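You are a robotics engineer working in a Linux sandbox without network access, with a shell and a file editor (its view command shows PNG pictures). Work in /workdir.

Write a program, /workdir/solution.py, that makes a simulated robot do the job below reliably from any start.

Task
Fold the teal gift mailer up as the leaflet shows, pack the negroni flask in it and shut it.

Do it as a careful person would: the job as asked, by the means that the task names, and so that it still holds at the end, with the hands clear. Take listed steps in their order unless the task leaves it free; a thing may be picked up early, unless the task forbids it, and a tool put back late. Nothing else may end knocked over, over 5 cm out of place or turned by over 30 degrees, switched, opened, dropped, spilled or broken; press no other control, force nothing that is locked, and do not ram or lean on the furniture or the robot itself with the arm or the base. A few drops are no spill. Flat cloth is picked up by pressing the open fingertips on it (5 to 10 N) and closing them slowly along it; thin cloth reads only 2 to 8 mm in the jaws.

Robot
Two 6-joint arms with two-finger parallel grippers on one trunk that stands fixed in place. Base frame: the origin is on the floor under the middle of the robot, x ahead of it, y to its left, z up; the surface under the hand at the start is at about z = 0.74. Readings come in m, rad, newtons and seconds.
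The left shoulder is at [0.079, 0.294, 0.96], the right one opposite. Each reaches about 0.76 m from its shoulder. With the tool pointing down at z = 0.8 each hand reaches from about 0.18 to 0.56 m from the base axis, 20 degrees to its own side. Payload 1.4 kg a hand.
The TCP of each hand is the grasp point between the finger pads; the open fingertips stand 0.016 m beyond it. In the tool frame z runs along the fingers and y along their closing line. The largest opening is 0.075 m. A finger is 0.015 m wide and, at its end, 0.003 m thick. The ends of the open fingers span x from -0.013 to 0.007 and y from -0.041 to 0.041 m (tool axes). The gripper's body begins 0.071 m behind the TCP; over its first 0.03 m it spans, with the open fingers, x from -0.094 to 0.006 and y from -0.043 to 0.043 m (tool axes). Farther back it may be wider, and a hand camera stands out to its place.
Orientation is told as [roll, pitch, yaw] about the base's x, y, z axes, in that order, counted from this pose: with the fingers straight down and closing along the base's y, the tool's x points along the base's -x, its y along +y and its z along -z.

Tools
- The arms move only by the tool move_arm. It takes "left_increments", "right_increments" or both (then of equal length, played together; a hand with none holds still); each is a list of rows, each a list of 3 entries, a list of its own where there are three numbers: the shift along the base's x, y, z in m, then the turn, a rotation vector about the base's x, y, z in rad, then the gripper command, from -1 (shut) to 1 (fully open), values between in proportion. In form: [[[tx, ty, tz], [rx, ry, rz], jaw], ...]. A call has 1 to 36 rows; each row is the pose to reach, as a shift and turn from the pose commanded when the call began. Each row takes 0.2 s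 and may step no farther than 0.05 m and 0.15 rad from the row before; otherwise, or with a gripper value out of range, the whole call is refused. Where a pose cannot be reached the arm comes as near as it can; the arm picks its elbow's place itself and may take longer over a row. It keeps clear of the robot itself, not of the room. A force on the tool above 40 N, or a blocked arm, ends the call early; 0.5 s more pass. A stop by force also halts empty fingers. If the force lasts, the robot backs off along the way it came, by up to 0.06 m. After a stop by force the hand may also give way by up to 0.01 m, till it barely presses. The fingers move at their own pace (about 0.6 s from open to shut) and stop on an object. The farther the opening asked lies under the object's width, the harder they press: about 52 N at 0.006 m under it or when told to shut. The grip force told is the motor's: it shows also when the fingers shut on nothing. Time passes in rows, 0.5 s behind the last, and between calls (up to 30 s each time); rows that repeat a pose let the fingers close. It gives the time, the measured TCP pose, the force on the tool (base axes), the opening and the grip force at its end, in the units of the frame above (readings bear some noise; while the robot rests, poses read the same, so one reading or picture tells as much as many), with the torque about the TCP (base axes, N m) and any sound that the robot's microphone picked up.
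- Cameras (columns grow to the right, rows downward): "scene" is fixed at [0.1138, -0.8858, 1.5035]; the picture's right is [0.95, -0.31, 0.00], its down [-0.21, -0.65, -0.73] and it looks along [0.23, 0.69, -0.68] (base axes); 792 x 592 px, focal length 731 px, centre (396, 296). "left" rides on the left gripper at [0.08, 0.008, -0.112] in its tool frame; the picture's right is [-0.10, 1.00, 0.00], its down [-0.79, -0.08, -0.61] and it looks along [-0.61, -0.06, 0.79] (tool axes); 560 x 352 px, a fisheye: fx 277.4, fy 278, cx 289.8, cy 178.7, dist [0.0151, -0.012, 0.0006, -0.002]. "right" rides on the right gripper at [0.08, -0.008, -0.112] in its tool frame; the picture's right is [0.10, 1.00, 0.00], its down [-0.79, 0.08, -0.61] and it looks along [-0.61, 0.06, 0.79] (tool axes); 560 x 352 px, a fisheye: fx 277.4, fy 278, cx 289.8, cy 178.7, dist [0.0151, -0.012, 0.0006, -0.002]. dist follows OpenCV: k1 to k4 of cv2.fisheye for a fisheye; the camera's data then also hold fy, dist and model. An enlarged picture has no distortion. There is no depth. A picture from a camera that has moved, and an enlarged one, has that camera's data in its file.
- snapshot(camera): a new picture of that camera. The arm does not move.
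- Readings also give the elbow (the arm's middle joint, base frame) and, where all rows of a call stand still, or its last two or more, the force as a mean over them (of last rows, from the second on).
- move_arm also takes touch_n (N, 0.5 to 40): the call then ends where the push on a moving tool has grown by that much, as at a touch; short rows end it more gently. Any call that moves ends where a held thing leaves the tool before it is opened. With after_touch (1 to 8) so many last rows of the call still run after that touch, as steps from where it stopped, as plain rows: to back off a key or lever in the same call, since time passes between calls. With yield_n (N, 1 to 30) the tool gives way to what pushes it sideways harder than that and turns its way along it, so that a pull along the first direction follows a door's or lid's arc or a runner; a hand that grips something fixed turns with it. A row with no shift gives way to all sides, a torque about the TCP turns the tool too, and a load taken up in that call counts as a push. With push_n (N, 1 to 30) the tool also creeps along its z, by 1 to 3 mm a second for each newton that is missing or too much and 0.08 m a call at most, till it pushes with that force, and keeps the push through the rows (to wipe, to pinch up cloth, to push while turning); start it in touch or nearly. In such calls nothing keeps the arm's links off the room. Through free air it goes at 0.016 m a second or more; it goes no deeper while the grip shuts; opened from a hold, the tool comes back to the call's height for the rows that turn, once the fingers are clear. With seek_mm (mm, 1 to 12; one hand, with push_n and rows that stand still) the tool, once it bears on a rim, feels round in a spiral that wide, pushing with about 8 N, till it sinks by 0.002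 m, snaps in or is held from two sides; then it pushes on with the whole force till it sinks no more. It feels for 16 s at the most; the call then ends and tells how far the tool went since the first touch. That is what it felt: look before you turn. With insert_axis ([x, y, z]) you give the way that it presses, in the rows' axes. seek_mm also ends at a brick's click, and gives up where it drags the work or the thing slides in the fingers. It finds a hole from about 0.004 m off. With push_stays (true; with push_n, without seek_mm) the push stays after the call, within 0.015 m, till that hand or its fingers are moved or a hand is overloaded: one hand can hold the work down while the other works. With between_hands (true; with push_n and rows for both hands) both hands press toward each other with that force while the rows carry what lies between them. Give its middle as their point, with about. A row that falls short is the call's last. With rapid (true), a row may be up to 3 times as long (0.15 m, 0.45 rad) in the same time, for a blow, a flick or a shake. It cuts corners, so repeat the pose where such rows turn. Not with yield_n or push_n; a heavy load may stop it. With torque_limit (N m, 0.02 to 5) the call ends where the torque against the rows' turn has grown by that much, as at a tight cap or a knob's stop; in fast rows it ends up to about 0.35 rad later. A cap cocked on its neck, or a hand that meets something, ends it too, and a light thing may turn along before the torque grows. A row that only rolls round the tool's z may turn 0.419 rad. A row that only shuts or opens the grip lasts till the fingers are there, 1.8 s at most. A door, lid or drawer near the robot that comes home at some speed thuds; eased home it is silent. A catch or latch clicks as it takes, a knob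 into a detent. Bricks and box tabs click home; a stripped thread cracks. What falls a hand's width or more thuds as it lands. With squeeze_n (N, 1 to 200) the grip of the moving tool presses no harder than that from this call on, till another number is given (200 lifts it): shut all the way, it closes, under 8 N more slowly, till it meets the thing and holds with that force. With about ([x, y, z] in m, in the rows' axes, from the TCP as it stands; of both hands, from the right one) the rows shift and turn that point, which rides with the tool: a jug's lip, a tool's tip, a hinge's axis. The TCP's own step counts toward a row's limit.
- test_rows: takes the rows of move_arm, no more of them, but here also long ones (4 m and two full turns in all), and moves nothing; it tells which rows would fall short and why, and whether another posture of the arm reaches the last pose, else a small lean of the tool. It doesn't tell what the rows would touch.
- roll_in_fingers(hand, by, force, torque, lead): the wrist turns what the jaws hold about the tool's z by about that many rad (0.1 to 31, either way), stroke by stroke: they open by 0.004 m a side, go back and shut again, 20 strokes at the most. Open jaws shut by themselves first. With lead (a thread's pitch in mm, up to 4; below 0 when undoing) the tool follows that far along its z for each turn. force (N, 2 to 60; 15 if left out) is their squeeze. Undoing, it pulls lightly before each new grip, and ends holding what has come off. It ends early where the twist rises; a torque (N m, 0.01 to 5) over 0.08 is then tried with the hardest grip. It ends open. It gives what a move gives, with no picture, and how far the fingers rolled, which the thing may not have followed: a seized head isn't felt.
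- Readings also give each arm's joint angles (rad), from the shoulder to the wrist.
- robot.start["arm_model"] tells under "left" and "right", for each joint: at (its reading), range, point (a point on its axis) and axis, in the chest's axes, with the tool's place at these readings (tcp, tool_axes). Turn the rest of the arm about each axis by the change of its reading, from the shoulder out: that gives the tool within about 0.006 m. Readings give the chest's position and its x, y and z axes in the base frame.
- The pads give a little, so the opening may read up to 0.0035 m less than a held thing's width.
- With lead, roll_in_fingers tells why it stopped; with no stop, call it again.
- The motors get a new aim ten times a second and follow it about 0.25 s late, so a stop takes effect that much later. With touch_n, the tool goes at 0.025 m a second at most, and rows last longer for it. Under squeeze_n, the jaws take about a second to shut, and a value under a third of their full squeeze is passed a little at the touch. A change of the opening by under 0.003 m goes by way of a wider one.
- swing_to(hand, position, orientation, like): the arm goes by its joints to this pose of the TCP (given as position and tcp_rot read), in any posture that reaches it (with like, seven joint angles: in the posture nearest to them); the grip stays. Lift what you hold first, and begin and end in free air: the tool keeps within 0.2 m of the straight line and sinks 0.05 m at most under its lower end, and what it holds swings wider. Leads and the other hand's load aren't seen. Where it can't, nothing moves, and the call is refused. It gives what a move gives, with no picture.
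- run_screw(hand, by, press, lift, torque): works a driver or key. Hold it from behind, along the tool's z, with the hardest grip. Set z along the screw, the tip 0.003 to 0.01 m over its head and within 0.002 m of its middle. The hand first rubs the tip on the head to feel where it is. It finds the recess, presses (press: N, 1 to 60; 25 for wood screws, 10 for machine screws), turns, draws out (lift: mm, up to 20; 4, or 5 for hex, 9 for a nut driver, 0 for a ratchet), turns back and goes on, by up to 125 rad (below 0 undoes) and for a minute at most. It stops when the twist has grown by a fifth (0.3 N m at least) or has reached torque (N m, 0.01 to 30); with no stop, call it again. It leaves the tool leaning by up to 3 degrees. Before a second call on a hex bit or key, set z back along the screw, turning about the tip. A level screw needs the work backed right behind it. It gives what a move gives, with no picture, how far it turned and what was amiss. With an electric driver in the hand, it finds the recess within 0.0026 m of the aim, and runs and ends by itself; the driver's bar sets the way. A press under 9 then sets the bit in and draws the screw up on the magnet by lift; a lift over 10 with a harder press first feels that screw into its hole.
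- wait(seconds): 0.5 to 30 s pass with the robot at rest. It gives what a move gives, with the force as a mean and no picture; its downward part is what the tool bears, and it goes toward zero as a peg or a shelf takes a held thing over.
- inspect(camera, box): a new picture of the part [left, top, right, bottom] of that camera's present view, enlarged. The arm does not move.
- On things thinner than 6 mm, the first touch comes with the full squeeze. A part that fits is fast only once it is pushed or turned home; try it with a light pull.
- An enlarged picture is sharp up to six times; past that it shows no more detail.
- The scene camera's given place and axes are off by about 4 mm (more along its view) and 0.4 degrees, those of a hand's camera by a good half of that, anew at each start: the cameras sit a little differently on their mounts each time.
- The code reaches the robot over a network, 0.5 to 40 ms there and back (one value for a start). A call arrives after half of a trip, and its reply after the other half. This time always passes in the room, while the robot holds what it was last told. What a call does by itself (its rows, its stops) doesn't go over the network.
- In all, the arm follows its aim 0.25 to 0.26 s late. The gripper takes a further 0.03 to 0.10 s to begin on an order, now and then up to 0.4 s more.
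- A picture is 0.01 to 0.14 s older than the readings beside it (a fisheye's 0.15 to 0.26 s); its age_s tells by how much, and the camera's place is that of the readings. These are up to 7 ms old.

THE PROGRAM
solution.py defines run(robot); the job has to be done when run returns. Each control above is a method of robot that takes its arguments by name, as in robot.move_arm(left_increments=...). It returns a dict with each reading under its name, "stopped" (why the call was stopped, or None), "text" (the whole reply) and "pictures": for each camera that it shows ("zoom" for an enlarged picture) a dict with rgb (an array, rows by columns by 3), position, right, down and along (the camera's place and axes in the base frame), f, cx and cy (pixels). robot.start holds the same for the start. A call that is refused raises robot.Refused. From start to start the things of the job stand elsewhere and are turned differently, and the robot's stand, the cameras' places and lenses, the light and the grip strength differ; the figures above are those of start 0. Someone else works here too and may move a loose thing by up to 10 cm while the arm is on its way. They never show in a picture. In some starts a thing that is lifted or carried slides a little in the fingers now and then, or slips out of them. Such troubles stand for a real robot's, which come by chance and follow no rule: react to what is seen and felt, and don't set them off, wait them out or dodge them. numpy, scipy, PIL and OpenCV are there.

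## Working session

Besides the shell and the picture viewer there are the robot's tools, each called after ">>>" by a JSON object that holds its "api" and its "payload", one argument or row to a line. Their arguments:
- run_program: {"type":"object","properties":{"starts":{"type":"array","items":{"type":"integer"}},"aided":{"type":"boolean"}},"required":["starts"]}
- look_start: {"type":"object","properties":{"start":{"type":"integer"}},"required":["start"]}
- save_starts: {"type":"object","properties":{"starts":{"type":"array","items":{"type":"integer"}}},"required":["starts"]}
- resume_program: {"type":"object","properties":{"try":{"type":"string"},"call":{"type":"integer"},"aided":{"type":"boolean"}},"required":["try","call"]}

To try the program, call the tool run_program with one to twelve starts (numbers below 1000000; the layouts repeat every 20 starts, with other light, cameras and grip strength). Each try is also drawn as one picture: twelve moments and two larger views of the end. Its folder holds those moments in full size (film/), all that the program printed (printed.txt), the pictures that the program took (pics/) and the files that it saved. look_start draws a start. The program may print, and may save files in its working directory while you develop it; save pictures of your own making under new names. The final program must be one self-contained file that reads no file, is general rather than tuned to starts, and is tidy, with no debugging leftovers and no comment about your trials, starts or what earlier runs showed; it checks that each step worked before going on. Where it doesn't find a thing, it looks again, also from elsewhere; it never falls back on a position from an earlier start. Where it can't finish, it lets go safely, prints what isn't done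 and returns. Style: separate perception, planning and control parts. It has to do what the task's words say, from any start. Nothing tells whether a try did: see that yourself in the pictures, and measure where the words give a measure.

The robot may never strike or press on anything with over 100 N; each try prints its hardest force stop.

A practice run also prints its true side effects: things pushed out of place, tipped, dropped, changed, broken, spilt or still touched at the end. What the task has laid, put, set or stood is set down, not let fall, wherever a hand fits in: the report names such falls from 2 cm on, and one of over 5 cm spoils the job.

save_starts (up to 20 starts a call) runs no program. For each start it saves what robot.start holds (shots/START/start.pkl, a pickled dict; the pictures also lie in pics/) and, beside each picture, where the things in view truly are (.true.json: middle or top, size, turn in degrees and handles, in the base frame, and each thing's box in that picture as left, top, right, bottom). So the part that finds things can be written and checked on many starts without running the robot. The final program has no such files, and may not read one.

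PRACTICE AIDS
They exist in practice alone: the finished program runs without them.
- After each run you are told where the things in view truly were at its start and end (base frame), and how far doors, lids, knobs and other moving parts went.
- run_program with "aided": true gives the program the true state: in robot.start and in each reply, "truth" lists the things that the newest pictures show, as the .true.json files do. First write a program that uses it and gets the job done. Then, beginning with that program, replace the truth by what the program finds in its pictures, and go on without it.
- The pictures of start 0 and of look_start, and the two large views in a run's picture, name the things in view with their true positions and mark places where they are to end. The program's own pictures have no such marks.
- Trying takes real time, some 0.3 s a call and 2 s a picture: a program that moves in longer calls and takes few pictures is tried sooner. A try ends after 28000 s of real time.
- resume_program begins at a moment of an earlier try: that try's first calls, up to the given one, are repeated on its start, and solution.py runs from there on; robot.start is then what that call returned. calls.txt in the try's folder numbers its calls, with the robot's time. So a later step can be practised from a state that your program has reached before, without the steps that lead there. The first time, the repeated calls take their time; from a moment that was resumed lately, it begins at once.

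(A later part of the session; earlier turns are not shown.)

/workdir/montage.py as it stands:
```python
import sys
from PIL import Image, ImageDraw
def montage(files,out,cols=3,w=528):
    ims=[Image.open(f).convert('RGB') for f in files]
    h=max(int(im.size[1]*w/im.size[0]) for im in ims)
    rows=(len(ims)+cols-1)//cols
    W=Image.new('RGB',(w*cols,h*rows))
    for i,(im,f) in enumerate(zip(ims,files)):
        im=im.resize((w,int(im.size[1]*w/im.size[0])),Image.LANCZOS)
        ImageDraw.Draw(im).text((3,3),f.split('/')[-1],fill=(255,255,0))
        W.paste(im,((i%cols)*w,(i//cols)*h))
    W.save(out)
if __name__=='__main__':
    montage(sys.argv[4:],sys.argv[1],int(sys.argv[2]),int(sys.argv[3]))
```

View /workdir/pics/m.png

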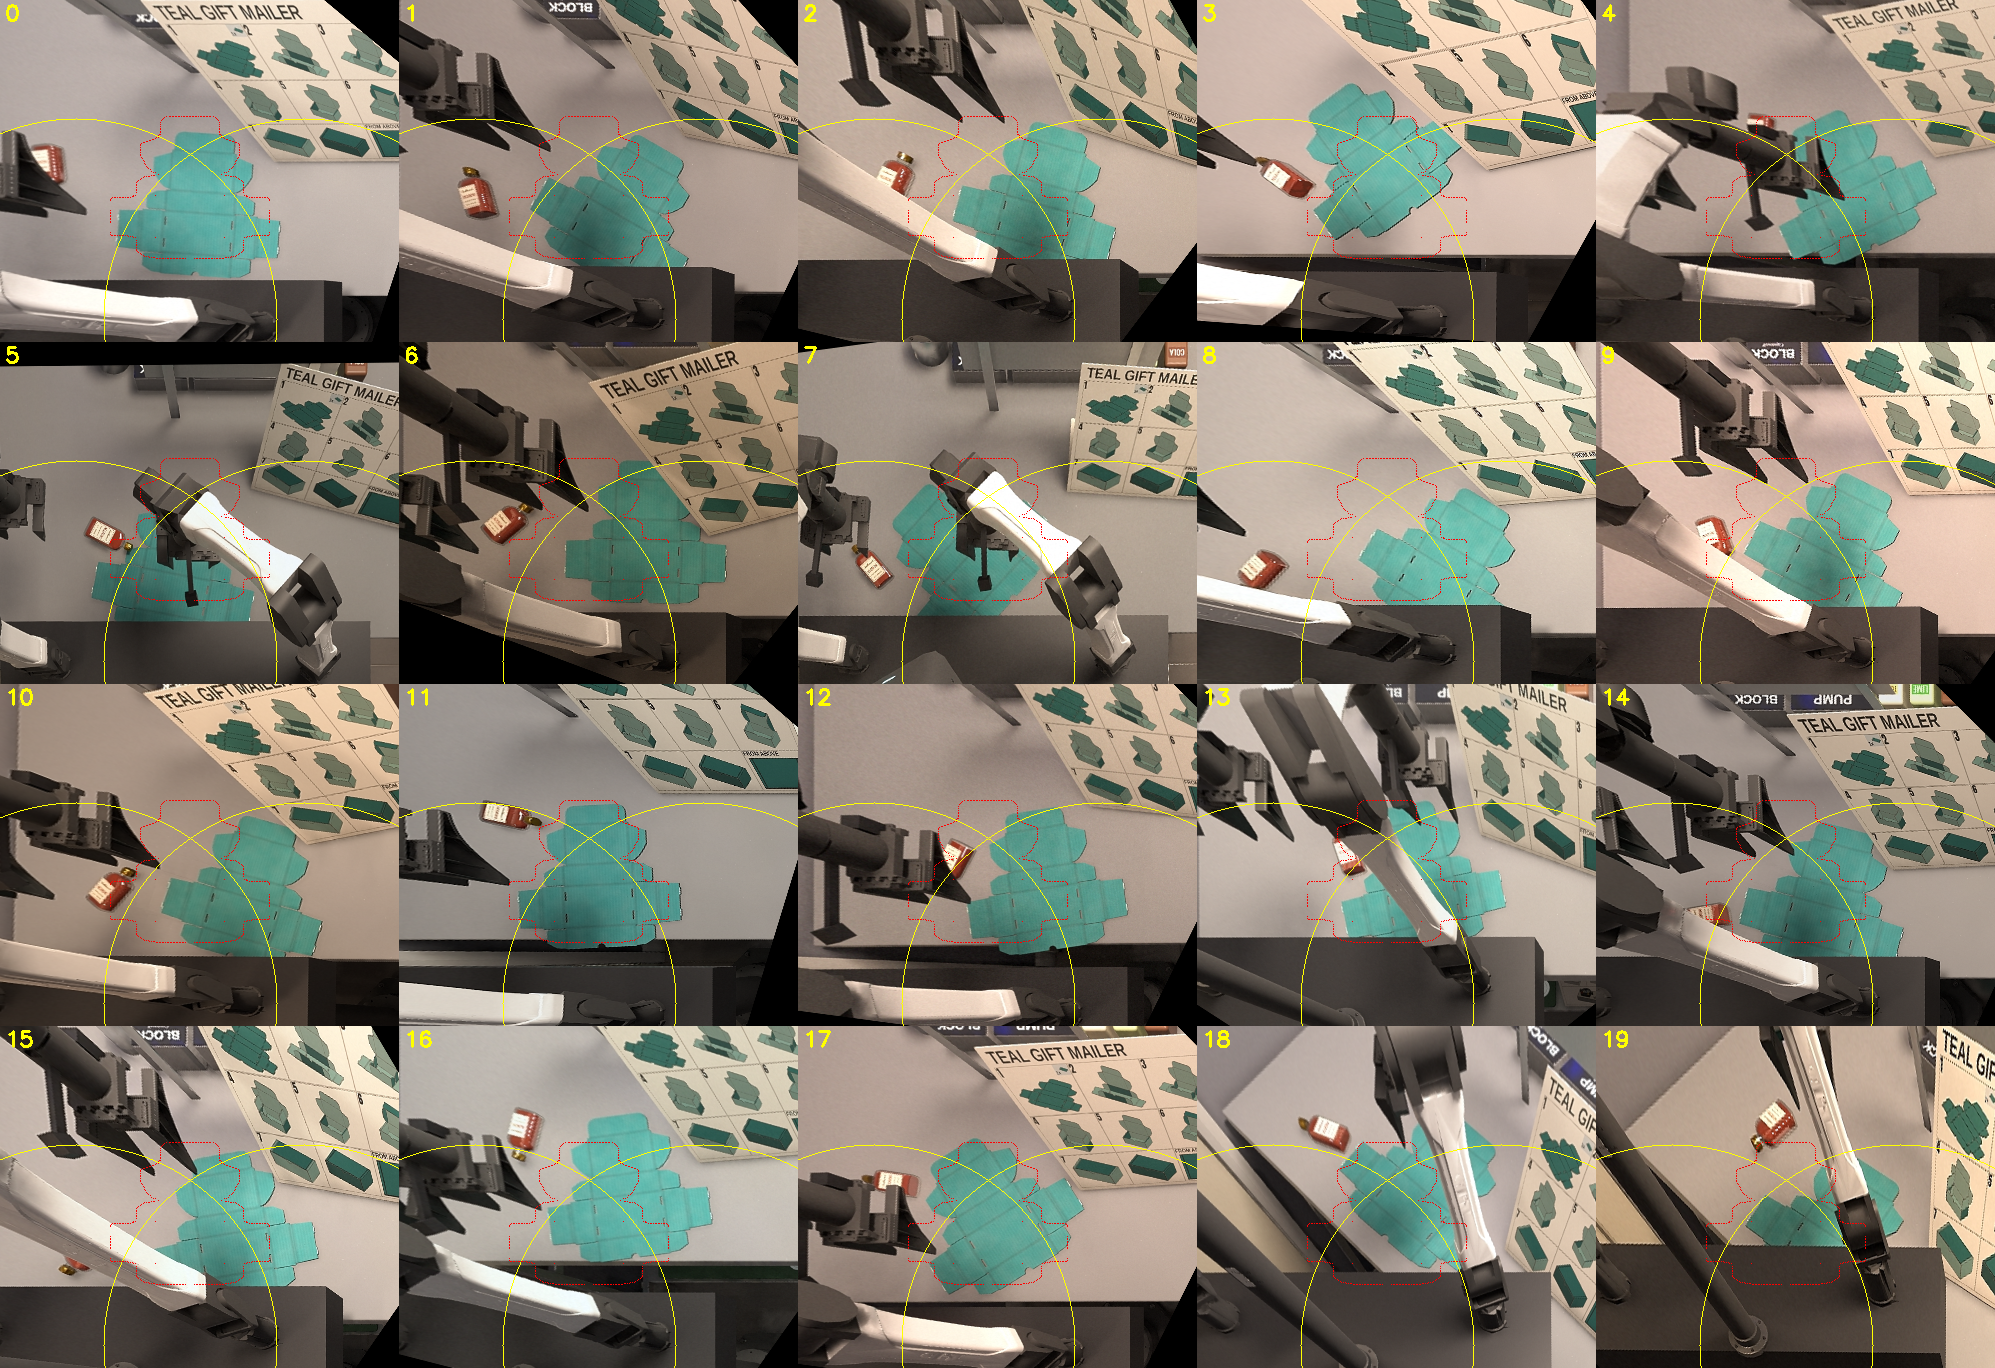

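```bash
cd /workdir && cat > src/10_geom.py <<'E'
import pickle
import time

import cv2
import numpy as np
from scipy.spatial import ConvexHull
from scipy.spatial.transform import Rotation

# =============================================================================
# Geometry
# =============================================================================

MM = 0.001
DEG = np.pi / 180
TABLE_Z = 0.74
LEFT, RIGHT = 1, -1
SIDES = (LEFT, RIGHT)
NAME = {LEFT: "left", RIGHT: "right"}
DOWN = np.diag([-1.0, 1.0, -1.0])


class Failed(Exception):
    """A step could not be done."""


def rotv(vector):
    return cv2.Rodrigues(np.asarray(vector, float))[0]


def logr(matrix):
    return Rotation.from_matrix(matrix).as_rotvec()


def pose(rotation, position):
    out = np.eye(4)
    out[:3, :3] = rotation
    out[:3, 3] = position
    return out


def shift(x, y, z):
    return pose(np.eye(3), (x, y, z))


def inv(frame):
    return pose(frame[:3, :3].T, -frame[:3, :3].T @ frame[:3, 3])


def apply(frame, points):
    return np.asarray(points) @ frame[:3, :3].T + frame[:3, 3]


def delta(six):
    return pose(rotv(six[3:]), six[:3])


def undelta(frame):
    return np.r_[frame[:3, 3], logr(frame[:3, :3])]


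def gap(goal, now):
    """Shift and turn, in base axes, that lead from one pose to another."""
    return np.r_[goal[:3, 3] - now[:3, 3], logr(goal[:3, :3] @ now[:3, :3].T)]


def blend(a, b, part):
    step = gap(b, a) * part
    return pose(rotv(step[3:]) @ a[:3, :3], a[:3, 3] + step[:3])


def on_table(place):
    """Frame of a thing that lies on the table at (x, y, yaw)."""
    return pose(rotv((0, 0, place[2])), (place[0], place[1], TABLE_Z))


def wrap(angle, period=2 * np.pi):
    return (angle + period / 2) % period - period / 2


def cross(a, b):
    return a[..., [1, 2, 0]] * b[..., [2, 0, 1]] - a[..., [2, 0, 1]] * b[..., [1, 2, 0]]


E
cat > src/20_arm.py <<'E'
# =============================================================================
# Model of an arm and its hand
# =============================================================================

TIP = shift(0, 0, 0.016)
REAL_JOINTS = [0, 1, 3, 4, 5, 6]


class ArmModel:
    """Kinematics as read from the motors, and as corrected by the cameras.

    The correction holds: joint zeros (6), sag of the joints under gravity (6),
    seat of the arm (6) and seat of the hand's camera (6).
    """

    SPREAD = np.r_[[0.02, 0.03, 0.03, 0.05, 0.05, 0.05], [1e-5, 0.002, 0.003, 0.02, 0.02, 0.02],
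                   [0.012] * 3, [0.025] * 3, [0.002] * 3, [0.004] * 3]

    def __init__(self, start, side):
        given = start["arm_model"][NAME[side]]
        chest = pose(np.array(start["chest axes"]).T, start["chest position"])
        self.side = side
        self.rest = np.array(given["at"])[REAL_JOINTS]
        self.low, self.high = np.array(given["range"])[REAL_JOINTS].T
        self.points = apply(chest, given["point"])[REAL_JOINTS]
        axes = np.array(given["axis"])[REAL_JOINTS] @ chest[:3, :3].T
        self.axes = axes / np.linalg.norm(axes, axis=1)[:, None]
        self.tool = pose(rotv(logr(chest[:3, :3] @ np.array(given["tool_axes"]).T)),
                         apply(chest, given["tcp"]))
        self.mount = inv(read_pose(start, side)) @ camera_pose(start["pictures"][NAME[side]])
        self.correction = np.zeros(len(self.SPREAD))

    def chain(self, joints):
        """Read TCP pose, and each joint's axis and a point on it."""
        turn, offset = np.eye(3), np.zeros(3)
        axes, points = np.empty((6, 3)), np.empty((6, 3))
        for i, angle in enumerate(joints - self.rest):
            axes[i] = turn @ self.axes[i]
            points[i] = turn @ self.points[i] + offset
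            turn = turn @ rotv(self.axes[i] * angle)
            offset = points[i] - turn @ self.points[i]
        return pose(turn, offset) @ self.tool, axes, points

    def read_tcp(self, joints):
        return self.chain(joints)[0]

    def jacobian(self, joints):
        tcp, axes, points = self.chain(joints)
        return np.vstack([cross(axes, (tcp @ TIP)[:3, 3] - points).T, axes.T])

    def tip(self, joints, correction=None):
        """Where the end of the shut fingers truly is."""
        fix = self.correction if correction is None else correction
        tcp, axes, points = self.chain(joints)
        load = -10 * cross(axes, apply(tcp, (-0.044, 0, -0.13)) - points)[:, 2]
        seat = shift(*self.points[0])
        return (seat @ delta(fix[12:18]) @ inv(seat)
                @ self.read_tcp(joints + fix[:6] + fix[6:12] * load) @ TIP)

    def camera(self, joints, correction=None):
        fix = self.correction if correction is None else correction
        return self.tip(joints, fix) @ inv(TIP) @ self.mount @ delta(fix[18:])

    def solve(self, goal, seed=None, forward=None):
        """Joint angles that bring the fingertips to the goal, or None."""
        forward = forward or self.tip
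        if seed is None:
            way = goal[:3, 3] - self.points[0]
            swing = -self.side * np.arctan2(way[1], way[0])
            yaw = np.arctan2(-goal[0, 1] - goal[1, 0], goal[1, 1] - goal[0, 0])
            seed = [swing, 0.6, 1.6, 0.9, np.pi / 2, wrap(swing + self.side * yaw)]
        joints = np.array(seed, float)
        for _ in range(30):
            miss = gap(goal, forward(joints))
            if np.abs(miss).max() < 2e-5:
                return joints
            jac = self.jacobian(joints)
            step = jac.T @ np.linalg.solve(jac @ jac.T + 1e-5 * np.eye(6), miss)
            joints += step * min(1, 0.4 / np.abs(step).max())
        return None

    def room(self, joints):
        """Distance (rad) from the joints' ends and from a stretched elbow."""
        if joints is None:
            return -1.0
        return min((joints - self.low).min(), (self.high - joints).min(), joints[2] - 0.4)


def read_pose(reply, side):
    turn = Rotation.from_euler("xyz", reply[NAME[side] + "_tcp_rot"]).as_matrix()
    return pose(turn @ DOWN, reply[NAME[side] + "_position"])


def camera_pose(picture):
    axes = np.array([picture["right"], picture["down"], picture["along"]]).T
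    return pose(rotv(logr(axes)), picture["position"])


class Solid:
    """A convex body, with points spread along its edges."""

    def __init__(self, corners, spacing=0.004):
        self.corners = np.array(corners, float)
        hull = ConvexHull(self.corners)
        self.planes = np.unique(hull.equations.round(6), axis=0)
        points = [self.corners]
        for face, neighbours in enumerate(hull.neighbors):
            for skip, other in enumerate(neighbours):
                if other > face and hull.equations[face, :3] @ hull.equations[other, :3] < 0.999:
                    a, b = self.corners[np.delete(hull.simplices[face], skip)]
                    points.append(np.linspace(a, b, int(np.linalg.norm(b - a) / spacing) + 2)[1:-1])
        self.points = np.vstack(points)
        self.middle = self.corners.mean(0)
        self.radius = np.linalg.norm(self.corners - self.middle, axis=1).max()

    def distance(self, points):
        return (points @ self.planes[:, :3].T + self.planes[:, 3]).max(1)

    def hides(self, eye, points, margin=0.0):
        """Which of the lines from the eye to the points pass through the body."""
        start = self.planes[:, :3] @ eye + self.planes[:, 3] - margin
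        rate = (points - eye) @ self.planes[:, :3].T + 1e-12
        at = -start / rate
        return np.where(rate < 0, at, 0).max(1) < np.where(rate > 0, at, 1).min(1)


def loft(*sections, spacing=0.004):
    """Solid through rectangles (z, x0, x1, y0, y1), given in mm."""
    return Solid([np.array([x, y, z]) * MM for z, x0, x1, y0, y1 in sections
                  for x in (x0, x1) for y in (y0, y1)], spacing)


FINGER_SECTIONS = [(0, -7, 6, 0, 3), (-25, -26, 7, 0, 6.5), (-58, -50, 8, 1.5, 15),
                   (-75, -94, 8, 2.5, 20), (-85, -94, 8, 3, 21)]
FINGER = {s: [loft(*[(z, x0, x1, s * y0, s * y1) for z, x0, x1, y0, y1 in pair])
              for pair in zip(FINGER_SECTIONS, FINGER_SECTIONS[1:])] for s in SIDES}
HAND_BODY = {
    "rail": loft((-85, -98, 12, -50, 50), (-112, -98, 12, -50, 50), spacing=0.008),
    "motor": loft((-112, -90, -14, -30, 30), (-220, -76, -12, -32, 32), spacing=0.008),
    "camera": loft((-113, 64, 100, -21, 21), (-150, 64, 100, -21, 21), spacing=0.008),
    "bracket": loft((-125, -14, 70, -12, 12), (-150, -14, 70, -12, 12), spacing=0.008)}
FULL_OPENING = 0.075


def hand_solids(tip, opening):
    """The parts of a hand: name -> (solid, frame)."""
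    parts = {name: (solid, tip) for name, solid in HAND_BODY.items()}
    for s in SIDES:
        for i, solid in enumerate(FINGER[s]):
            parts["finger", s, i] = (solid, tip @ shift(0, s * opening / 2, 0))
    return parts


def clearances(these, those, within=0.02):
    """Distances of the pairs of parts that are near each other."""
    found = {}
    for name, (a, at_a) in these.items():
        middle, back = apply(at_a, a.middle), inv(at_a)
        for other, (b, at_b) in those.items():
            if np.linalg.norm(middle - apply(at_b, b.middle)) < a.radius + b.radius + within:
                b_in_a = back @ at_b
                distance = min(a.distance(apply(b_in_a, b.points)).min(),
                               b.distance(apply(inv(b_in_a), a.points)).min())
                if distance < within:
                    found[name, other] = distance
    return found


E
cat > src/30_card.py <<'E'
# =============================================================================
# Model of the mailer
#
# Its frame lies under the middle of its floor: u toward the lid, v to the left.
# =============================================================================

THICK = 0.0026


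class Panel:
    """A stiff piece of the blank; outline and hinge are in mm, as it lies flat."""

    def __init__(self, parent, hinge, axis, outline):
        self.parent = parent
        self.hinge = np.r_[np.array(hinge) * MM, THICK / 2]
        self.axis = np.r_[axis, 0.0]
        if cv2.contourArea(np.float32(outline), True) < 0:
            outline = outline[::-1]
        self.outline = np.array(outline) * MM
        self.solid = Solid([(u, v, z) for u, v in self.outline for z in (0, THICK)])

    def covers(self, point):
        return cv2.pointPolygonTest(np.float32(self.outline / MM), tuple(point / MM), False) >= 0


def make_panels():
    def mirrored(half):
        return half + [(u, -v) for u, v in half[::-1]]

    panels = {
        "floor": Panel(None, (0, 0), (1, 0), mirrored([(-54, 93.2), (54, 93.2)])),
        "front": Panel("floor", (-54, 0), (0, 1), mirrored(
            [(-99, 0.1), (-100.4, 5.2), (-104.2, 9.1), (-109.6, 10.5), (-109.6, 90.8), (-54, 90.8)])),
        "back": Panel("floor", (54, 0), (0, -1), mirrored([(54, 90.8), (109, 90.8)])),
        "lid": Panel("back", (109, 0), (0, -1), mirrored([(109, 83.3), (215, 83.3)])),
        "flap": Panel("lid", (213.5, 0), (0, -1), mirrored(
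            [(213.5, 78.1), (244, 78.1), (251.3, 76), (258.3, 71.6), (262.6, 64.6), (264.7, 57)]))}
    ear = [(57.7, 90), (57.7, 137), (61.5, 141), (92, 141), (105.6, 117), (108, 90)]
    beside = [
        ("front ear", "front", 90, [(-u, v) for u, v in ear]),
        ("back ear", "back", 90, ear),
        ("wing", "lid", 82, [(113, 82), (114.3, 90), (117.7, 98), (125, 107.2), (138, 117.5),
                             (157.5, 129), (192.5, 129), (209.3, 82)]),
        ("outer", "floor", 93.2, [(-54.5, 93.2), (-55.8, 99), (-55.8, 149.8), (55.8, 149.8),
                                  (55.8, 99), (54.5, 93.2)]),
        ("top", "outer", 148.3, [(-51.8, 148.3), (-51.5, 155.2), (51.5, 155.2), (51.8, 148.3)]),
        ("inner", "top", 155.2, [(-51.5, 155.2), (-48.7, 209.8), (-39, 209.8), (-37, 212.8),
                                 (-20, 212.8), (-18, 209.8), (18, 209.8), (20, 212.8), (37, 212.8),
                                 (39, 209.8), (48.7, 209.8), (51.5, 155.2)])]
    for s in SIDES:
        for name, parent, hinge, outline in beside:
            panels[name, s] = Panel(parent if parent in panels else (parent, s), (0, s * hinge),
                                    (s, 0), [(u, s * v) for u, v in outline])
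    return panels


PANELS = make_panels()


def panel_frames(folds, frame=np.eye(4)):
    """Where each panel lies when the creases are folded by these angles (degrees)."""
    frames = {}
    for name, panel in PANELS.items():
        turn = rotv(panel.axis * folds.get(name, 0.0) * DEG)
        frames[name] = frames.get(panel.parent, frame) @ pose(turn, panel.hinge - turn @ panel.hinge)
    return frames


def card_solids(folds, frame):
    return {name: (PANELS[name].solid, at) for name, at in panel_frames(folds, frame).items()}


def edge_samples(panel, spacing=0.004):
    """Points along a panel's outline, each with the way out of the panel."""
    for a, b in zip(panel.outline, np.roll(panel.outline, -1, 0)):
        length = np.linalg.norm(b - a)
        if length > 0.006 and max(abs(a[1]), abs(b[1])) < 0.211:
            count = int(length / spacing)
            for part in (np.arange(count) + 0.5) / count:
                yield a + part * (b - a), np.array([b[1] - a[1], a[0] - b[0]]) / length


def flat_outline():
    rim = [(np.r_[point, THICK], np.r_[out, 0]) for panel in PANELS.values()
           for point, out in edge_samples(panel)
           if not any(other.covers(point + 0.006 * out) for other in PANELS.values())]
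    return np.array([point for point, _ in rim]), np.array([out for _, out in rim])


RIM, RIM_OUT = flat_outline()


E
cat > src/40_see.py <<'E'
# =============================================================================
# Perception
# =============================================================================

class View:
    """A picture with its lens; side is the hand that took it, or 0 for the scene camera."""

    def __init__(self, picture, side, joints=None):
        self.picture, self.side, self.joints = picture, side, joints
        self.rgb = np.asarray(picture["rgb"], np.float32)
        self.height, self.width = self.rgb.shape[:2]

    def project(self, points):
        """Pixels of points given in the camera's frame."""
        lens = self.picture
        if lens.get("model") == "fisheye":
            off = np.hypot(points[:, 0], points[:, 1]) + 1e-12
            angle = np.arctan2(off, points[:, 2])
            gain = angle * np.polyval(np.r_[lens["dist"][::-1], 1], np.minimum(angle, 1.4) ** 2) / off
        else:
            gain = 1 / np.maximum(points[:, 2], 1e-3)
        return np.c_[points[:, 0] * gain * lens["f"] + lens["cx"] - 0.5,
                     points[:, 1] * gain * lens.get("fy", lens["f"]) + lens["cy"] - 0.5]

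    def shows(self, pixels, border=4):
        return ((pixels > border) & (pixels < np.array([self.width, self.height]) - 1 - border)).all(-1)

    def colours(self, pixels):
        pixels = np.float32(pixels)
        return cv2.remap(self.rgb, pixels[..., 0], pixels[..., 1], cv2.INTER_LINEAR,
                         borderMode=cv2.BORDER_REPLICATE)

    def edge_normals(self, points, along, out):
        """Pixels of points on edges, and the unit ways across the edges."""
        pixels = self.project(points)
        tangent = self.project(points + 1e-4 * along) - pixels
        normals = np.c_[tangent[:, 1], -tangent[:, 0]] / (np.linalg.norm(tangent, axis=1)[:, None] + 1e-12)
        outward = ((self.project(points + 1e-4 * out) - pixels) * normals).sum(1)
        return pixels, normals * np.where(outward < 0, -1, 1)[:, None]


def tealness(rgb):
    return (rgb[..., 1] + rgb[..., 2]) / 2 - rgb[..., 0]


def is_teal(rgb):
    return (tealness(rgb) > 0.22 * rgb[..., 1] + 4) & (rgb[..., 1] > 0.85 * rgb[..., 2])


def peaks(strength, steps):
    """Index, place and height of the highest value in each row."""
    rows = np.arange(len(strength))
    best = strength.argmax(1).clip(1, len(steps) - 2)
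    a, b, c = (strength[rows, best + i] for i in (-1, 0, 1))
    fine = (0.5 * (a - c) / np.minimum(a - 2 * b + c, -1e-6)).clip(-1, 1)
    return best, steps[best] + fine * (steps[1] - steps[0]), b


def slopes(function, at, step=1e-6):
    """A vector function's value and its Jacobian."""
    value = function(at)
    return value, np.array([function(at + step * unit) - value for unit in np.eye(len(at))]).T / step


def fit_blank(view, blank, reaches=(30, 20, 10, 5, 3, 3)):
    """Fit the flat blank's frame, as the camera sees it, to the rim of the teal.

    Gives the frame and the information that the picture holds on it, or None.
    """
    for reach in reaches:
        turn = blank[:3, :3].T
        pixels, normals = view.edge_normals(apply(blank, RIM), RIM_OUT[:, [1, 0, 2]] * (-1, 1, 0) @ turn,
                                            RIM_OUT @ turn)
        steps = np.arange(-reach - 8, reach + 8.1, 0.5)
        strip = view.colours(pixels[:, None] + normals[:, None] * steps[:, None])
        teal, light = cv2.GaussianBlur(tealness(strip), (7, 1), 1.4), strip.mean(2)
        best, offset, height = peaks((np.roll(teal, 2, 1) - np.roll(teal, -2, 1))[:, 16:-16], steps[16:-16])
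        found, rows = pixels + normals * offset[:, None], np.arange(len(RIM))
        good = (height > 12) & (light[rows, best + 32] > 0.7 * light[rows, best + 8]) & view.shows(found)
        if good.sum() < 50:
            return None
        for turn in range(6):
            miss, jac = slopes(lambda x: ((view.project(apply(blank @ delta(x), RIM[good])) - found[good])
                                          * normals[good]).sum(1), np.zeros(6))
            weight = 1 / (1 + (miss / max(reach / 6 if turn > 1 else reach, 0.4)) ** 2)
            information = jac.T @ (jac * weight[:, None]) + np.diag([1e4] * 3 + [1e2] * 3)
            blank = blank @ delta(-np.linalg.solve(information, jac.T @ (weight * miss)))
    close = np.abs(miss) < 0.8
    return (blank, information) if close.sum() > 60 and close.mean() > 0.75 else None


class Calibration:
    """Finds where the arms and cameras truly are, from views of the flat blank."""

    SCENE_SPREAD = np.r_[0.004, 0.004, 0.008, [0.006] * 3]
    ARM_PLAY = np.r_[[0.0006] * 3, [0.0025] * 3]

    def __init__(self, arms, scene_picture):
        self.arms = arms
        self.scene_given = camera_pose(scene_picture)
        self.scene_correction = np.zeros(6)
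        self.sightings = []
        self.places = []

    def camera(self, view):
        if view.side:
            return self.arms[view.side].camera(view.joints)
        return self.scene_given @ delta(self.scene_correction)

    def new_place(self, place):
        """The views that follow show the blank at a place of its own."""
        self.places.append(np.array(place, float))

    def add(self, view):
        fit = fit_blank(view, inv(self.camera(view)) @ on_table(self.places[-1]))
        if fit is None:
            return False
        blank, information = fit
        doubt = np.linalg.inv(information)
        if view.side:
            tcp = inv(blank) @ inv(self.arms[view.side].mount)
            carry = slopes(lambda x: undelta(tcp @ delta(x) @ inv(tcp)), np.zeros(6))[1] * self.ARM_PLAY
            doubt = doubt + carry @ carry.T
        self.sightings.append((view.side, view.joints, len(self.places) - 1, inv(blank),
                               np.linalg.cholesky(np.linalg.inv(doubt)).T))
        return True

    def solve(self):
        size = len(ArmModel.SPREAD)
        slots = {LEFT: np.arange(size), RIGHT: size + np.arange(size), 0: 2 * size + np.arange(6)}
        state = np.concatenate([self.arms[LEFT].correction, self.arms[RIGHT].correction,
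                                self.scene_correction, *self.places])
        prior = np.r_[ArmModel.SPREAD, ArmModel.SPREAD, self.SCENE_SPREAD, [10.0] * 3 * len(self.places)] ** -2
        for turn in range(4):
            normal, pull, scores = np.diag(prior), prior * state, []
            for side, joints, place, seen, whiten in self.sightings:
                def misfit(x):
                    eye = self.arms[side].camera(joints, x[:-3]) if side else self.scene_given @ delta(x[:-3])
                    return whiten @ undelta(seen @ inv(eye) @ on_table(x[-3:]))

                used = np.r_[slots[side], 2 * size + 6 + 3 * place + np.arange(3)]
                miss, jac = slopes(misfit, state[used])
                weight = 1 / (1 + miss @ miss / 40) if turn else 1
                normal[np.ix_(used, used)] += weight * jac.T @ jac
                pull[used] += weight * jac.T @ miss
                scores.append(miss @ miss)
            state = state - np.linalg.solve(normal, pull)
        for side in SIDES:
            self.arms[side].correction = state[slots[side]]
        self.scene_correction = state[slots[0]]
        self.places = list(state[2 * size + 6:].reshape(-1, 3))
        return scores


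E
cat > src/60_ctl.py <<'E'
# =============================================================================
# Control
# =============================================================================

class Aim:
    """A fingertip pose, the jaws' opening and the force to bear on the work there."""

    def __init__(self, tip, opening=0.0, force=(0, 0, 0), joints=None):
        self.tip, self.opening, self.joints = tip, opening, joints
        self.force = np.array(force, float)


class Servo:
    """Turns aims into commands for one arm, allowing for its softness and friction."""

    STIFFNESS = np.array([80.0, 80, 80, 10, 10, 10])
    FRICTION = np.array([0.1, 0.3, 0.3, 0.55, 0.55, 0.65]) * DEG

    def __init__(self, model, start):
        self.model, self.side = model, model.side
        self.joints = model.rest
        self.read(start)
        self.command = read_pose(start, self.side)
        self.wanted = self.joints
        self.opening, self.force = FULL_OPENING, np.zeros(3)
        self.sliding = np.zeros(6)
        self.lag = np.c_[self.FRICTION, np.zeros(6)]
        self.lag_doubt = np.array([np.diag([0.25 * DEG, 0.5 * DEG]) ** 2] * 6)

    def read(self, reply):
        name = NAME[self.side]
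        rough = np.array(reply[name + "_joint angles"])[REAL_JOINTS]
        fine = self.model.solve(read_pose(reply, self.side), rough, self.model.read_tcp)
        self.joints = rough if fine is None else fine
        self.read_opening = reply[name + "_opening"]

    def tip(self):
        return self.model.tip(self.joints)

    def aim(self):
        return Aim(self.model.tip(self.wanted), self.opening, self.force, self.wanted)

    def commands(self, aims):
        """The TCP poses to command for a run of aims."""
        poses, last = [], self.joints
        for aim in aims:
            self.sliding = np.clip(self.sliding + (aim.joints - last) / (0.1 * DEG), -1, 1)
            torque = self.model.jacobian(aim.joints)[:3].T @ aim.force
            joints = aim.joints + torque / self.STIFFNESS + self.lag[:, 0] * self.sliding + self.lag[:, 1]
            self.sent = np.clip(joints, self.model.low + 0.01, self.model.high - 0.01)
            poses.append(self.model.read_tcp(self.sent))
            last = aim.joints
        self.wanted, self.opening, self.force = aims[-1].joints, aims[-1].opening, aims[-1].force
        return poses

    def learn(self):
        """Update friction and bias from where a move through free air came to rest."""
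        for i in np.flatnonzero(np.abs(self.sliding) == 1):
            row = np.array([self.sliding[i], 1.0])
            gain = self.lag_doubt[i] @ row / (row @ self.lag_doubt[i] @ row + (0.25 * DEG) ** 2)
            surprise = self.sent[i] - self.joints[i] - row @ self.lag[i]
            self.lag[i] += gain * np.clip(surprise, -DEG, DEG)
            self.lag_doubt[i] += np.diag([0, 0.04 * DEG]) ** 2 - np.outer(gain, row @ self.lag_doubt[i])

    def resync(self, reply):
        self.command = read_pose(reply, self.side)
        self.wanted, self.force = self.joints, np.zeros(3)


class Motion:
    """Plays paths of aims on one arm or on both together."""

    ROW_TIME = 0.2

    def __init__(self, robot, arms):
        self.robot = robot
        self.servos = {s: Servo(arms[s], robot.start) for s in SIDES}
        self.reply = robot.start

    def play(self, rows):
        """Run one aim a row; rows maps a side to its aims, with their joints solved."""
        count = max(len(aims) for aims in rows.values())
        rows = {s: aims + aims[-1:] * (count - len(aims)) for s, aims in rows.items()}
        poses = {s: [self.servos[s].command] + self.servos[s].commands(aims) for s, aims in rows.items()}
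        steps = []
        for i in range(count):
            gaps = np.array([gap(poses[s][i + 1], poses[s][i]) for s in rows])
            parts = 1 + int(max(np.linalg.norm(gaps[:, :3], axis=1).max() / 0.049,
                                np.linalg.norm(gaps[:, 3:], axis=1).max() / 0.148))
            steps += [{s: (blend(poses[s][i], poses[s][i + 1], (k + 1) / parts), rows[s][i].opening)
                       for s in rows} for k in range(parts)]
        for first in range(0, len(steps), 36):
            chunk, call = steps[first:first + 36], {}
            for s in rows:
                moves = [(gap(step[s][0], self.servos[s].command), step[s][1]) for step in chunk]
                call[NAME[s] + "_increments"] = [
                    [move[:3].tolist(), move[3:].tolist(), float(np.clip(2 * opening / FULL_OPENING - 1, -1, 1))]
                    for move, opening in moves]
            self.reply = self.robot.move_arm(**call)
            for s, servo in self.servos.items():
                servo.read(self.reply)
                if s in rows:
                    servo.command = chunk[-1][s][0]
            if self.reply["stopped"] or "out of reach" in self.reply["text"]:
                for s in rows:
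                    self.servos[s].resync(self.reply)
                raise Failed("an arm was stopped on its way")

    def path(self, ways, speed=0.08, turn_speed=0.6):
        """Straight lines through aims; ways maps a side to its list of them."""
        last = {s: self.servos[s].aim() for s in ways}
        joints = {s: last[s].joints for s in ways}
        rows = {s: [] for s in ways}
        for leg in range(max(len(aims) for aims in ways.values())):
            goal = {s: aims[min(leg, len(aims) - 1)] for s, aims in ways.items()}
            seconds = max(max(np.linalg.norm(gap(goal[s].tip, last[s].tip)[:3]) / speed,
                              np.linalg.norm(gap(goal[s].tip, last[s].tip)[3:]) / turn_speed,
                              np.linalg.norm(goal[s].force - last[s].force) / 20,
                              abs(goal[s].opening - last[s].opening) / 0.1) for s in ways)
            count = max(1, int(np.ceil(seconds / self.ROW_TIME - 0.2)))
            for s in ways:
                a, b, model = last[s], goal[s], self.servos[s].model
                for part in np.arange(1, count + 1) / count:
                    tip = blend(a.tip, b.tip, part)
                    joints[s] = model.solve(tip, joints[s])
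                    if model.room(joints[s]) < 0:
                        raise Failed(f"the {NAME[s]} hand cannot reach its work")
                    rows[s].append(Aim(tip, a.opening + part * (b.opening - a.opening),
                                       a.force + part * (b.force - a.force), joints[s]))
            last = goal
        self.play(rows)

    def swing(self, goals):
        """Go through free air by the joints; goals maps a side to its aim."""
        ends, count = {}, 2
        for s, goal in goals.items():
            servo = self.servos[s]
            ends[s] = servo.model.solve(goal.tip)
            if servo.model.room(ends[s]) < 0:
                raise Failed(f"the {NAME[s]} hand cannot reach its work")
            move = gap(goal.tip, servo.aim().tip)
            count = max(count, 2 + int(max(np.linalg.norm(move[:3]) / 0.04, np.linalg.norm(move[3:]) / 0.13,
                                           np.abs(ends[s] - servo.wanted).max() / 0.14)))
        parts = np.r_[np.arange(1, count) / (count - 0.8), 1]
        self.play({s: [Aim(None, goal.opening, joints=ends[s] * part + self.servos[s].wanted * (1 - part))
                       for part in parts] for s, goal in goals.items()})
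        for s in goals:
            self.servos[s].learn()

    def look(self, *sides):
        """New views from these cameras, once the arms have come to rest."""
        time.sleep(0.4)
        return [self.view(s, self.robot.snapshot(camera=NAME.get(s, "scene"))) for s in sides]

    def view(self, side, reply):
        picture = reply["pictures"][NAME.get(side, "scene")]
        if not side:
            return View(picture, 0)
        servo = self.servos[side]
        joints = servo.model.solve(camera_pose(picture) @ inv(servo.model.mount), servo.joints,
                                   servo.model.read_tcp)
        return View(picture, side, servo.joints if joints is None else joints)


def attitude(side, yaw=0.0, back=0.0, out=0.0):
    """A hand's axes in the mailer's frame, mirrored for the two sides.

    At yaw 0 the jaws close along v and the fingers' slanted edge faces the lid;
    yaw turns that edge toward the other hand. The wrist then leans toward the
    lid (back) and toward the hand's own side (out). All in degrees.
    """
    return rotv((-side * out * DEG, back * DEG, 0)) @ rotv((0, 0, -side * yaw * DEG)) @ DOWN


E
cat > src/dev.py <<'E'
import faulthandler,sys,traceback
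np.set_printoptions(precision=1,suppress=True,linewidth=220)
SHORT={'front wall':'front','back wall':'back','lid':'lid','tuck flap':'flap'}
for _s in SIDES:
    for a,b in(('front ear','front ear'),('back ear','back ear'),('lid wing','wing'),('outer wall','outer'),('wall top','top'),('inner wall','inner')): SHORT[NAME[_s]+' '+a]=(b,_s)
def nm(k): return k if isinstance(k,str) else ('L' if k[1]>0 else 'R')+k[0].replace('front ','f').replace('back ','b')
def ff(d): return ' '.join(f'{nm(k)}={v:.0f}' for k,v in d.items() if abs(v)>1.5)
class Dev:
    def __init__(s,robot,limit=1500):
        s.r=robot;s.start=robot.start;s.Refused=robot.Refused;s.t0=time.time();s.limit=limit;s.n=0;s.folds={};s.things={};s.log=[];s.f=open('dev.txt','w');s.t=0;s.fresh={}
        s.note(robot.start);s.arm()
    def arm(s): faulthandler.dump_traceback_later(400,exit=True,file=s.f)
    def p(s,*a): print(*a,file=s.f,flush=True)
    def note(s,o):
        s.fresh={}
        for t in o.get('truth') or []:
            s.things[t['name']]=t
            if t['name'][17:] in SHORT: s.fresh[SHORT[t['name'][17:]]]=t['now']
        s.folds.update(s.fresh);s.t=o.get('time',s.t)
    def place(s):
        m=s.things['teal gift mailer'];return np.r_[m['centre'][:2],(m['yaw']+90)*DEG]
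    def __getattr__(s,name):
        def call(**k):
            if time.time()-s.t0>s.limit: raise SystemExit('dev time limit')
            s.arm();o=getattr(s.r,name)(**k);s.n+=1;s.note(o)
            t=[x for x in o['text'].split('\n') if not x.startswith(('left_','right_','chest','time','stops so','taken')) and 'allow a turn' not in x and 'its own' not in x]
            if t: s.p('  !!',s.n,name,t)
            return o
        return call
E
cat > src/e3.py <<'E'
def run(robot):
    D=robot=Dev(robot)
    arms={s:ArmModel(robot.start,s) for s in SIDES};M=Motion(robot,arms);C=Calibration(arms,robot.start['pictures']['scene'])
    C.new_place(D.place());B=on_table(D.place())
    def A(s,u,v,z,yaw=0,back=0,out=0,f=(0,0,0),o=0): return Aim(B@pose(attitude(s,yaw,back,out),np.array([u,s*v,z])*MM),o*MM,B[:3,:3]@(np.array(f)*[1,s,1]))
    def rep(tag,ss=SIDES):
        x=''
        for s in ss:
            v=M.servos[s];x+=f" | {NAME[s][0]} {(inv(B)@v.tip())[:3,3]/MM} e{B[:3,:3].T@(v.tip()-v.aim().tip)[:3,3]/MM} F{M.reply[NAME[s]+'_wrist_force']}"
            D.log.append((tag,s,v.sent,v.joints,v.wanted,v.sliding,M.reply[NAME[s]+'_wrist_force'],M.reply[NAME[s]+'_torque']))
        m=D.things['teal gift mailer'];D.p(D.n,D.t,tag,x,'|',ff(D.fresh),m['centre'],m['yaw'])
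    def zoom(u=0,v=0,w=130):
        v0=View(robot.start['pictures']['scene'],0);x,y=v0.project(apply(inv(C.camera(v0))@B,[[u*MM,v*MM,0.04]]))[0]
        robot.inspect(camera='scene',box=[x-w,y-w*.75,x+w,y+w*.75])
    try:
        for s in (0,1,-1): D.p(C.add(M.view(s,robot.start)))
        C.solve()
        for a in [(90,110,150,0,0,10),(40,110,120,70,0,20),(-20,100,130,130,-10,15),(60,80,80,20,15,35),(80,90,90,-40,0,10),(20,90,90,40,-25,10)]:
            M.swing({s:A(s,*a) for s in SIDES});rep('cal')
            D.p([C.add(v) for v in M.look(1,-1)]);sc=C.solve()
        D.p(np.array(sc),C.places[-1]*1000,D.place()*1000)
        B=on_table(C.places[-1])
        for s in SIDES: D.p(arms[s].correction*1000,M.servos[s].lag.T/DEG*10)
        pickle.dump((arms,C,M.servos,D.n),open('state.pkl','wb'))
        M.swing({1:A(1,10,50,25,0,0,15),-1:A(-1,-122,40,20,90,-30,10)});rep('above')
        M.path({1:[A(1,10,50,2.6,0,0,15),A(1,10,50,2.6,0,0,15,f=(0,0,-12))],-1:[A(-1,-120,40,1,90,-30,10),A(-1,-120,40,1,90,-30,10,f=(0,0,-1))]},0.04);rep('down');zoom(-60,0)
        def arc(t,r,f=0,lift=0): return A(-1,-54-r*np.cos(t*DEG)-3,40,1.3+r*np.sin(t*DEG),90,-30,10,f=(f*np.cos(t*DEG),0,-f*np.sin(t*DEG)+lift))
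        M.path({-1:[arc(0,55,0,-1),arc(0,55,4,-1)]},0.03);rep('press');zoom(-90,-20,60)
        M.path({-1:[arc(10,55,4),arc(20,55,3)]},0.03);rep('20');zoom(-90,-20,60)
        M.path({-1:[arc(25,45),arc(45,42)]},0.04);rep('45')
        last=45
        for top in (60,90,110,130):
            M.path({-1:[arc(t,42) for t in np.linspace(last,top,5)]},0.05);rep(f'to {top}')
            if top==130: zoom(-60,0)
            last=max(top-70,12)
            M.path({-1:[arc(t,42) for t in np.linspace(top,last,5)]},0.05);rep(f'back {last}')
        robot.wait(seconds=5);rep('wait');zoom(-60,0)
    except Failed: traceback.print_exc()
    pickle.dump(D.log,open('log.pkl','wb'))
E
cat > build.sh <<'E'
#!/bin/bash
cd /workdir; cat src/[0-9]*.py src/dev.py "$@" > solution.py; python3 -m py_compile solution.py
E
chmod +x build.sh; ./build.sh src/e3.py; cat > t1.py <<'E'
from solution import *
st=pickle.load(open('shots/0/start.pkl','rb'));arms={s:ArmModel(st,s) for s in SIDES};B=on_table([.29,-.026,-4*DEG])
def A(s,u,v,z,yaw=0,back=0,out=0): return B@pose(attitude(s,yaw,back,out),np.array([u,s*v,z])*MM)
L=[(90,110,150,0,0,10),(40,110,120,70,0,20),(-20,100,130,130,-10,15),(60,80,80,20,15,35),(80,90,90,-40,0,10),(20,90,90,40,-25,10)]
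for a,b in list(zip(L,L))+[((10,50,2,0,0,15),(-122,40,0,90,-30,10)),((10,50,2,0,0,15),(-30,40,33,90,-30,10))]:
    T={1:A(1,*a),-1:A(-1,*b)};t=time.time()
    print([round(arms[s].room(arms[s].solve(T[s])),2) for s in SIDES],time.time()-t,min(list(clearances(hand_solids(T[1],0),hand_solids(T[-1],0),.1).items())+[(0,1)],key=lambda x:x[1]))
C=Calibration(arms,st['pictures']['scene']);C.new_place([.29,-.026,-4*DEG])
class R: start=st
M=Motion(R,arms);t=time.time();print([C.add(M.view(s,st)) for s in (0,1,-1)],C.solve(),C.places[0]*1000,time.time()-t)
E
timeout 100 python3 t1.py
```

```text
[np.float64(0.42), np.float64(0.51)] 0.0034461021423339844 (0, 1)
[np.float64(0.75), np.float64(0.8)] 0.003113269805908203 ((('finger', -1, 2), 'rail'), np.float64(0.03777934642830495))
[np.float64(0.65), np.float64(0.62)] 0.0038008689880371094 (('rail', 'rail'), np.float64(0.026802834160160396))
[np.float64(0.63), np.float64(0.74)] 0.003910541534423828 (('rail', 'rail'), np.float64(0.08393287506845228))
[np.float64(0.7), np.float64(0.78)] 0.0030562877655029297 (('camera', 'camera'), np.float64(0.04598482640677849))
[np.float64(0.84), np.float64(0.67)] 0.003439664840698242 (('rail', 'rail'), np.float64(0.009529300558733633))
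[np.float64(1.12), np.float64(0.59)] 0.004015207290649414 (('camera', 'rail'), np.float64(0.03010451861965506))
[np.float64(1.12), np.float64(0.62)] 0.003506183624267578 (('camera', ('finger', 1, 2)), np.float64(0.004701917995950634))
[True, True, True] [np.float64(0.006621784777808271), np.float64(0.003889334418219455), np.float64(0.0336086401780713)] [285.  -25.9 -70.4] 0.19945335388183594
```

```bash
cd /workdir && sed -i 's/(20,90,90,40,-25,10)/(20,115,90,40,-25,10)/; s/(-20,100,130,130/(-20,115,130,130/; s/A(1,10,50,\([0-9.]*\),0,0,15/A(1,10,55,\1,0,0,20/g; s/,40,20,90,-30/,50,20,90,-30/; s/,40,1,90/,50,1,90/g; s/-3,40,1.3/-3,50,1.3/' src/e3.py && ./build.sh src/e3.py
```

```text
(no output)
```

>>> {"api": "run_program", "payload": {
  "starts": [0],
  "aided": true
}}

```text
start 0: the program crashed; ended at 22 s after 18 calls; force stops 0; side effects: none; picture: runs/006_start0/film.png
truly, at the start (base frame, m): teal gift mailer middle [0.29, -0.026, 0.741], turned -94.0 degrees; negroni flask middle [0.45, 0.341, 0.753], turned 97.0 degrees; teal gift mailer inside top [0.294, -0.026, 0.743], turned -94.0 degrees; teal gift mailer left inner wall middle [0.303, 0.156, 0.741], turned to 0.0 degrees (shut 90.0, open 0.0); teal gift mailer left wall top middle [0.301, 0.126, 0.741], turned to 0.0 degrees (shut 90.0, open 0.0); teal gift mailer left outer wall middle [0.299, 0.095, 0.741], turned to -0.0 degrees (shut 90.0, open 0.0); teal gift mailer left back ear middle [0.378, 0.082, 0.741], turned to 0.0 degrees (shut 90.0, open 0.0); teal gift mailer right outer wall middle [0.282, -0.146, 0.741], turned to -0.0 degrees (shut 90.0, open 0.0); teal gift mailer right front ear middle [0.203, -0.133, 0.741], turned to -0.0 degrees (shut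 90.0, open 0.0); teal gift mailer front wall middle [0.209, -0.02, 0.741], turned to 0.0 degrees (shut 90.0, open 0.0); teal gift mailer left front ear middle [0.218, 0.093, 0.741], turned to -0.0 degrees (shut 90.0, open 0.0); teal gift mailer right wall top middle [0.28, -0.177, 0.741], turned to 0.0 degrees (shut 90.0, open 0.0); teal gift mailer left lid wing middle [0.459, 0.065, 0.741], turned to 0.0 degrees (shut 90.0, open 0.0); teal gift mailer right back ear middle [0.363, -0.144, 0.741], turned to 0.0 degrees (shut 90.0, open 0.0); teal gift mailer back wall middle [0.372, -0.031, 0.741], turned to -0.0 degrees (shut 90.0, open 0.0); teal gift mailer right inner wall middle [0.278, -0.207, 0.741], turned to 0.0 degrees (shut 90.0, open 0.0)
truly, at the end (base frame, m): teal gift mailer middle [0.29, -0.026, 0.741], turned -94.0 degrees; negroni flask middle [0.45, 0.341, 0.753], turned 97.0 degrees; teal gift mailer inside top [0.294, -0.026, 0.743], turned -94.0 degrees; teal gift mailer left outer wall middle [0.299, 0.095, 0.741], turned to -0.0 degrees (shut 90.0, open 0.0); teal gift mailer right outer wall middle [0.282, -0.146, 0.741], turned to -0.0 degrees (shut 90.0, open 0.0); teal gift mailer left wall top middle [0.301, 0.126, 0.741], turned to 0.0 degrees (shut 90.0, open 0.0); teal gift mailer right wall top middle [0.28, -0.177, 0.741], turned to 0.0 degrees (shut 90.0, open 0.0); teal gift mailer left back ear middle [0.378, 0.082, 0.741], turned to 0.0 degrees (shut 90.0, open 0.0); teal gift mailer right back ear middle [0.363, -0.144, 0.741], turned to 0.0 degrees (shut 90.0, open 0.0); teal gift mailer left inner wall middle [0.303, 0.156, 0.741], turned to 0.0 degrees (shut 90.0, open 0.0); teal gift mailer right inner wall middle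 [0.278, -0.207, 0.741], turned to 0.0 degrees (shut 90.0, open 0.0); teal gift mailer left front ear middle [0.218, 0.093, 0.741], turned to -0.0 degrees (shut 90.0, open 0.0); teal gift mailer right front ear middle [0.203, -0.133, 0.741], turned to -0.0 degrees (shut 90.0, open 0.0); teal gift mailer back wall middle [0.372, -0.031, 0.741], turned to -0.0 degrees (shut 90.0, open 0.0); teal gift mailer right lid wing middle [0.445, -0.138, 0.741], turned to 0.0 degrees (shut 90.0, open 0.0); teal gift mailer left lid wing middle [0.459, 0.065, 0.741], turned to 0.0 degrees (shut 90.0, open 0.0)
truly, parts that move: teal gift mailer left inner wall turns from 90 (shut) to 0 (open) degrees: 0 at the start, 0 to 0 on the way, 0 at the end; teal gift mailer left wall top turns from 90 (shut) to 0 (open) degrees: 0 at the start, 0 to 0 on the way, 0 at the end; teal gift mailer left outer wall turns from 90 (shut) to 0 (open) degrees: -0 at the start, -0 to -0 on the way, -0 at the end; teal gift mailer left back ear turns from 90 (shut) to 0 (open) degrees: 0 at the start, 0 to 0 on the way, 0 at the end; teal gift mailer right outer wall turns from 90 (shut) to 0 (open) degrees: -0 at the start, -0 to -0 on the way, -0 at the end; teal gift mailer right front ear turns from 90 (shut) to 0 (open) degrees: -0 at the start, -0 to -0 on the way, -0 at the end; teal gift mailer front wall turns from 90 (shut) to 0 (open) degrees: 0 at the start, 0 to 0 on the way, 0 at the end; teal gift mailer left front ear turns from 90 (shut) to 0 (open) degrees: -0 at the start, -0 to -0 on the way, -0 at the end
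Traceback (most recent call last):
  File "solution.py", line 724, in run
    pickle.dump((arms,C,M.servos,D.n),open('state.pkl','wb'))
    ~~~~~~~~~~~^^^^^^^^^^^^^^^^^^^^^^^^^^^^^^^^^^^^^^^^^^^^^^
_pickle.PicklingError: Can't pickle <class '<run_path>.ArmModel'>: import of module '<run_path>' failed
```

```bash
cd /workdir; R=$(ls -d runs/* | tail -1); cat $R/dev.txt; python3 montage.py pics/m.png 3 560 $R/pics/*zoom.png
```

```text
True
True
True
1 2.0 cal  | l [ 89.3 110.4 150. ] e[-0.7  0.4  0. ] F[-4.6, 2.4, -0.2] | r [  86.9 -114.2  148. ] e[-3.1 -4.2 -2. ] F[0.7, 2.1, 0.6] |  [0.29, -0.026, 0.741] -94.0
[True, True]
4 5.4 cal  | l [ 39.1 109.7 119.6] e[-0.9 -0.3 -0.4] F[4.0, -2.6, 0.0] | r [  41.  -107.9  121.7] e[1.  2.1 1.7] F[3.2, 0.8, 0.1] |  [0.29, -0.026, 0.741] -94.0
[True, True]
7 8.8 cal  | l [-20.2 115.5 130.6] e[-0.2  0.5  0.6] F[3.0, -1.4, 0.1] | r [ -19.3 -113.   132.4] e[0.7 2.  2.4] F[2.3, 1.7, 0.5] |  [0.29, -0.026, 0.741] -94.0
[True, True]
10 13.8 cal  | l [61.5 80.2 80. ] e[1.5 0.2 0. ] F[-4.6, 0.4, 0.5] | r [ 60.2 -79.   79.1] e[ 0.2  1.  -0.9] F[-2.3, -0.4, 1.3] |  [0.29, -0.026, 0.741] -94.0
[True, True]
13 17.2 cal  | l [79.4 89.9 90.2] e[-0.6 -0.1  0.2] F[3.7, -1.3, -0.9] | r [ 81.  -89.8  89.5] e[ 1.   0.2 -0.5] F[3.5, -0.4, -0.1] |  [0.29, -0.026, 0.741] -94.0
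[True, True]
16 21.6 cal  | l [ 19.1 116.   89.3] e[-0.9  1.  -0.7] F[2.9, -3.5, -0.7] | r [  20.1 -114.6   91.4] e[0.1 0.4 1.4] F[3.0, 0.8, -0.2] |  [0.29, -0.026, 0.741] -94.0
[True, True]
[0.  7.6 7.1 1.9 1.7 4.8 4.4 1.1 0.5 4.2 3.9 1.7 2.6 1.  1.5] [284.2 -25.2 -70.1] [290.  -26.  -69.8]
[  5.5   5.  -10.1  13.5  47.6 -20.5   0.    0.5   0.2  17.3  25.6  -0.1  -5.3  -1.1  -3.8  -8.1  -7.2  -8.6   1.9  -1.4   1.7  -2.8  -0.2  -1.2] [[ 0.4  3.5  3.6  6.2  5.8  7. ]
 [ 0.2  1.2 -1.7 -0.  -0.4 -0. ]]
[ 4.7  5.6 -7.  72.  53.2 -5.3  0.  -0.9  1.7 19.3  0.7  0.  10.   1.  -4.5 -5.3 -9.5  7.3  2.1 -0.2  0.5 -4.3  0.3 -1.2] [[ 0.3  2.6  1.7  6.   6.1  7.6]
 [ 1.   2.6 -3.3  0.8 -0.1  1.6]]Traceback (most recent call last):
  File "/workdir/montage.py", line 14, in <module>
    montage(sys.argv[4:],sys.argv[1],int(sys.argv[2]),int(sys.argv[3]))
    ~~~~~~~^^^^^^^^^^^^^^^^^^^^^^^^^^^^^^^^^^^^^^^^^^^^^^^^^^^^^^^^^^^^
  File "/workdir/montage.py", line 4, in montage
    ims=[Image.open(f).convert('RGB') for f in files]
         ~~~~~~~~~~^^^
    fp = builtins.open(filename, "rb")
FileNotFoundError: [Errno 2] No such file or directory: 'runs/006_start0/pics/*zoom.png'
```

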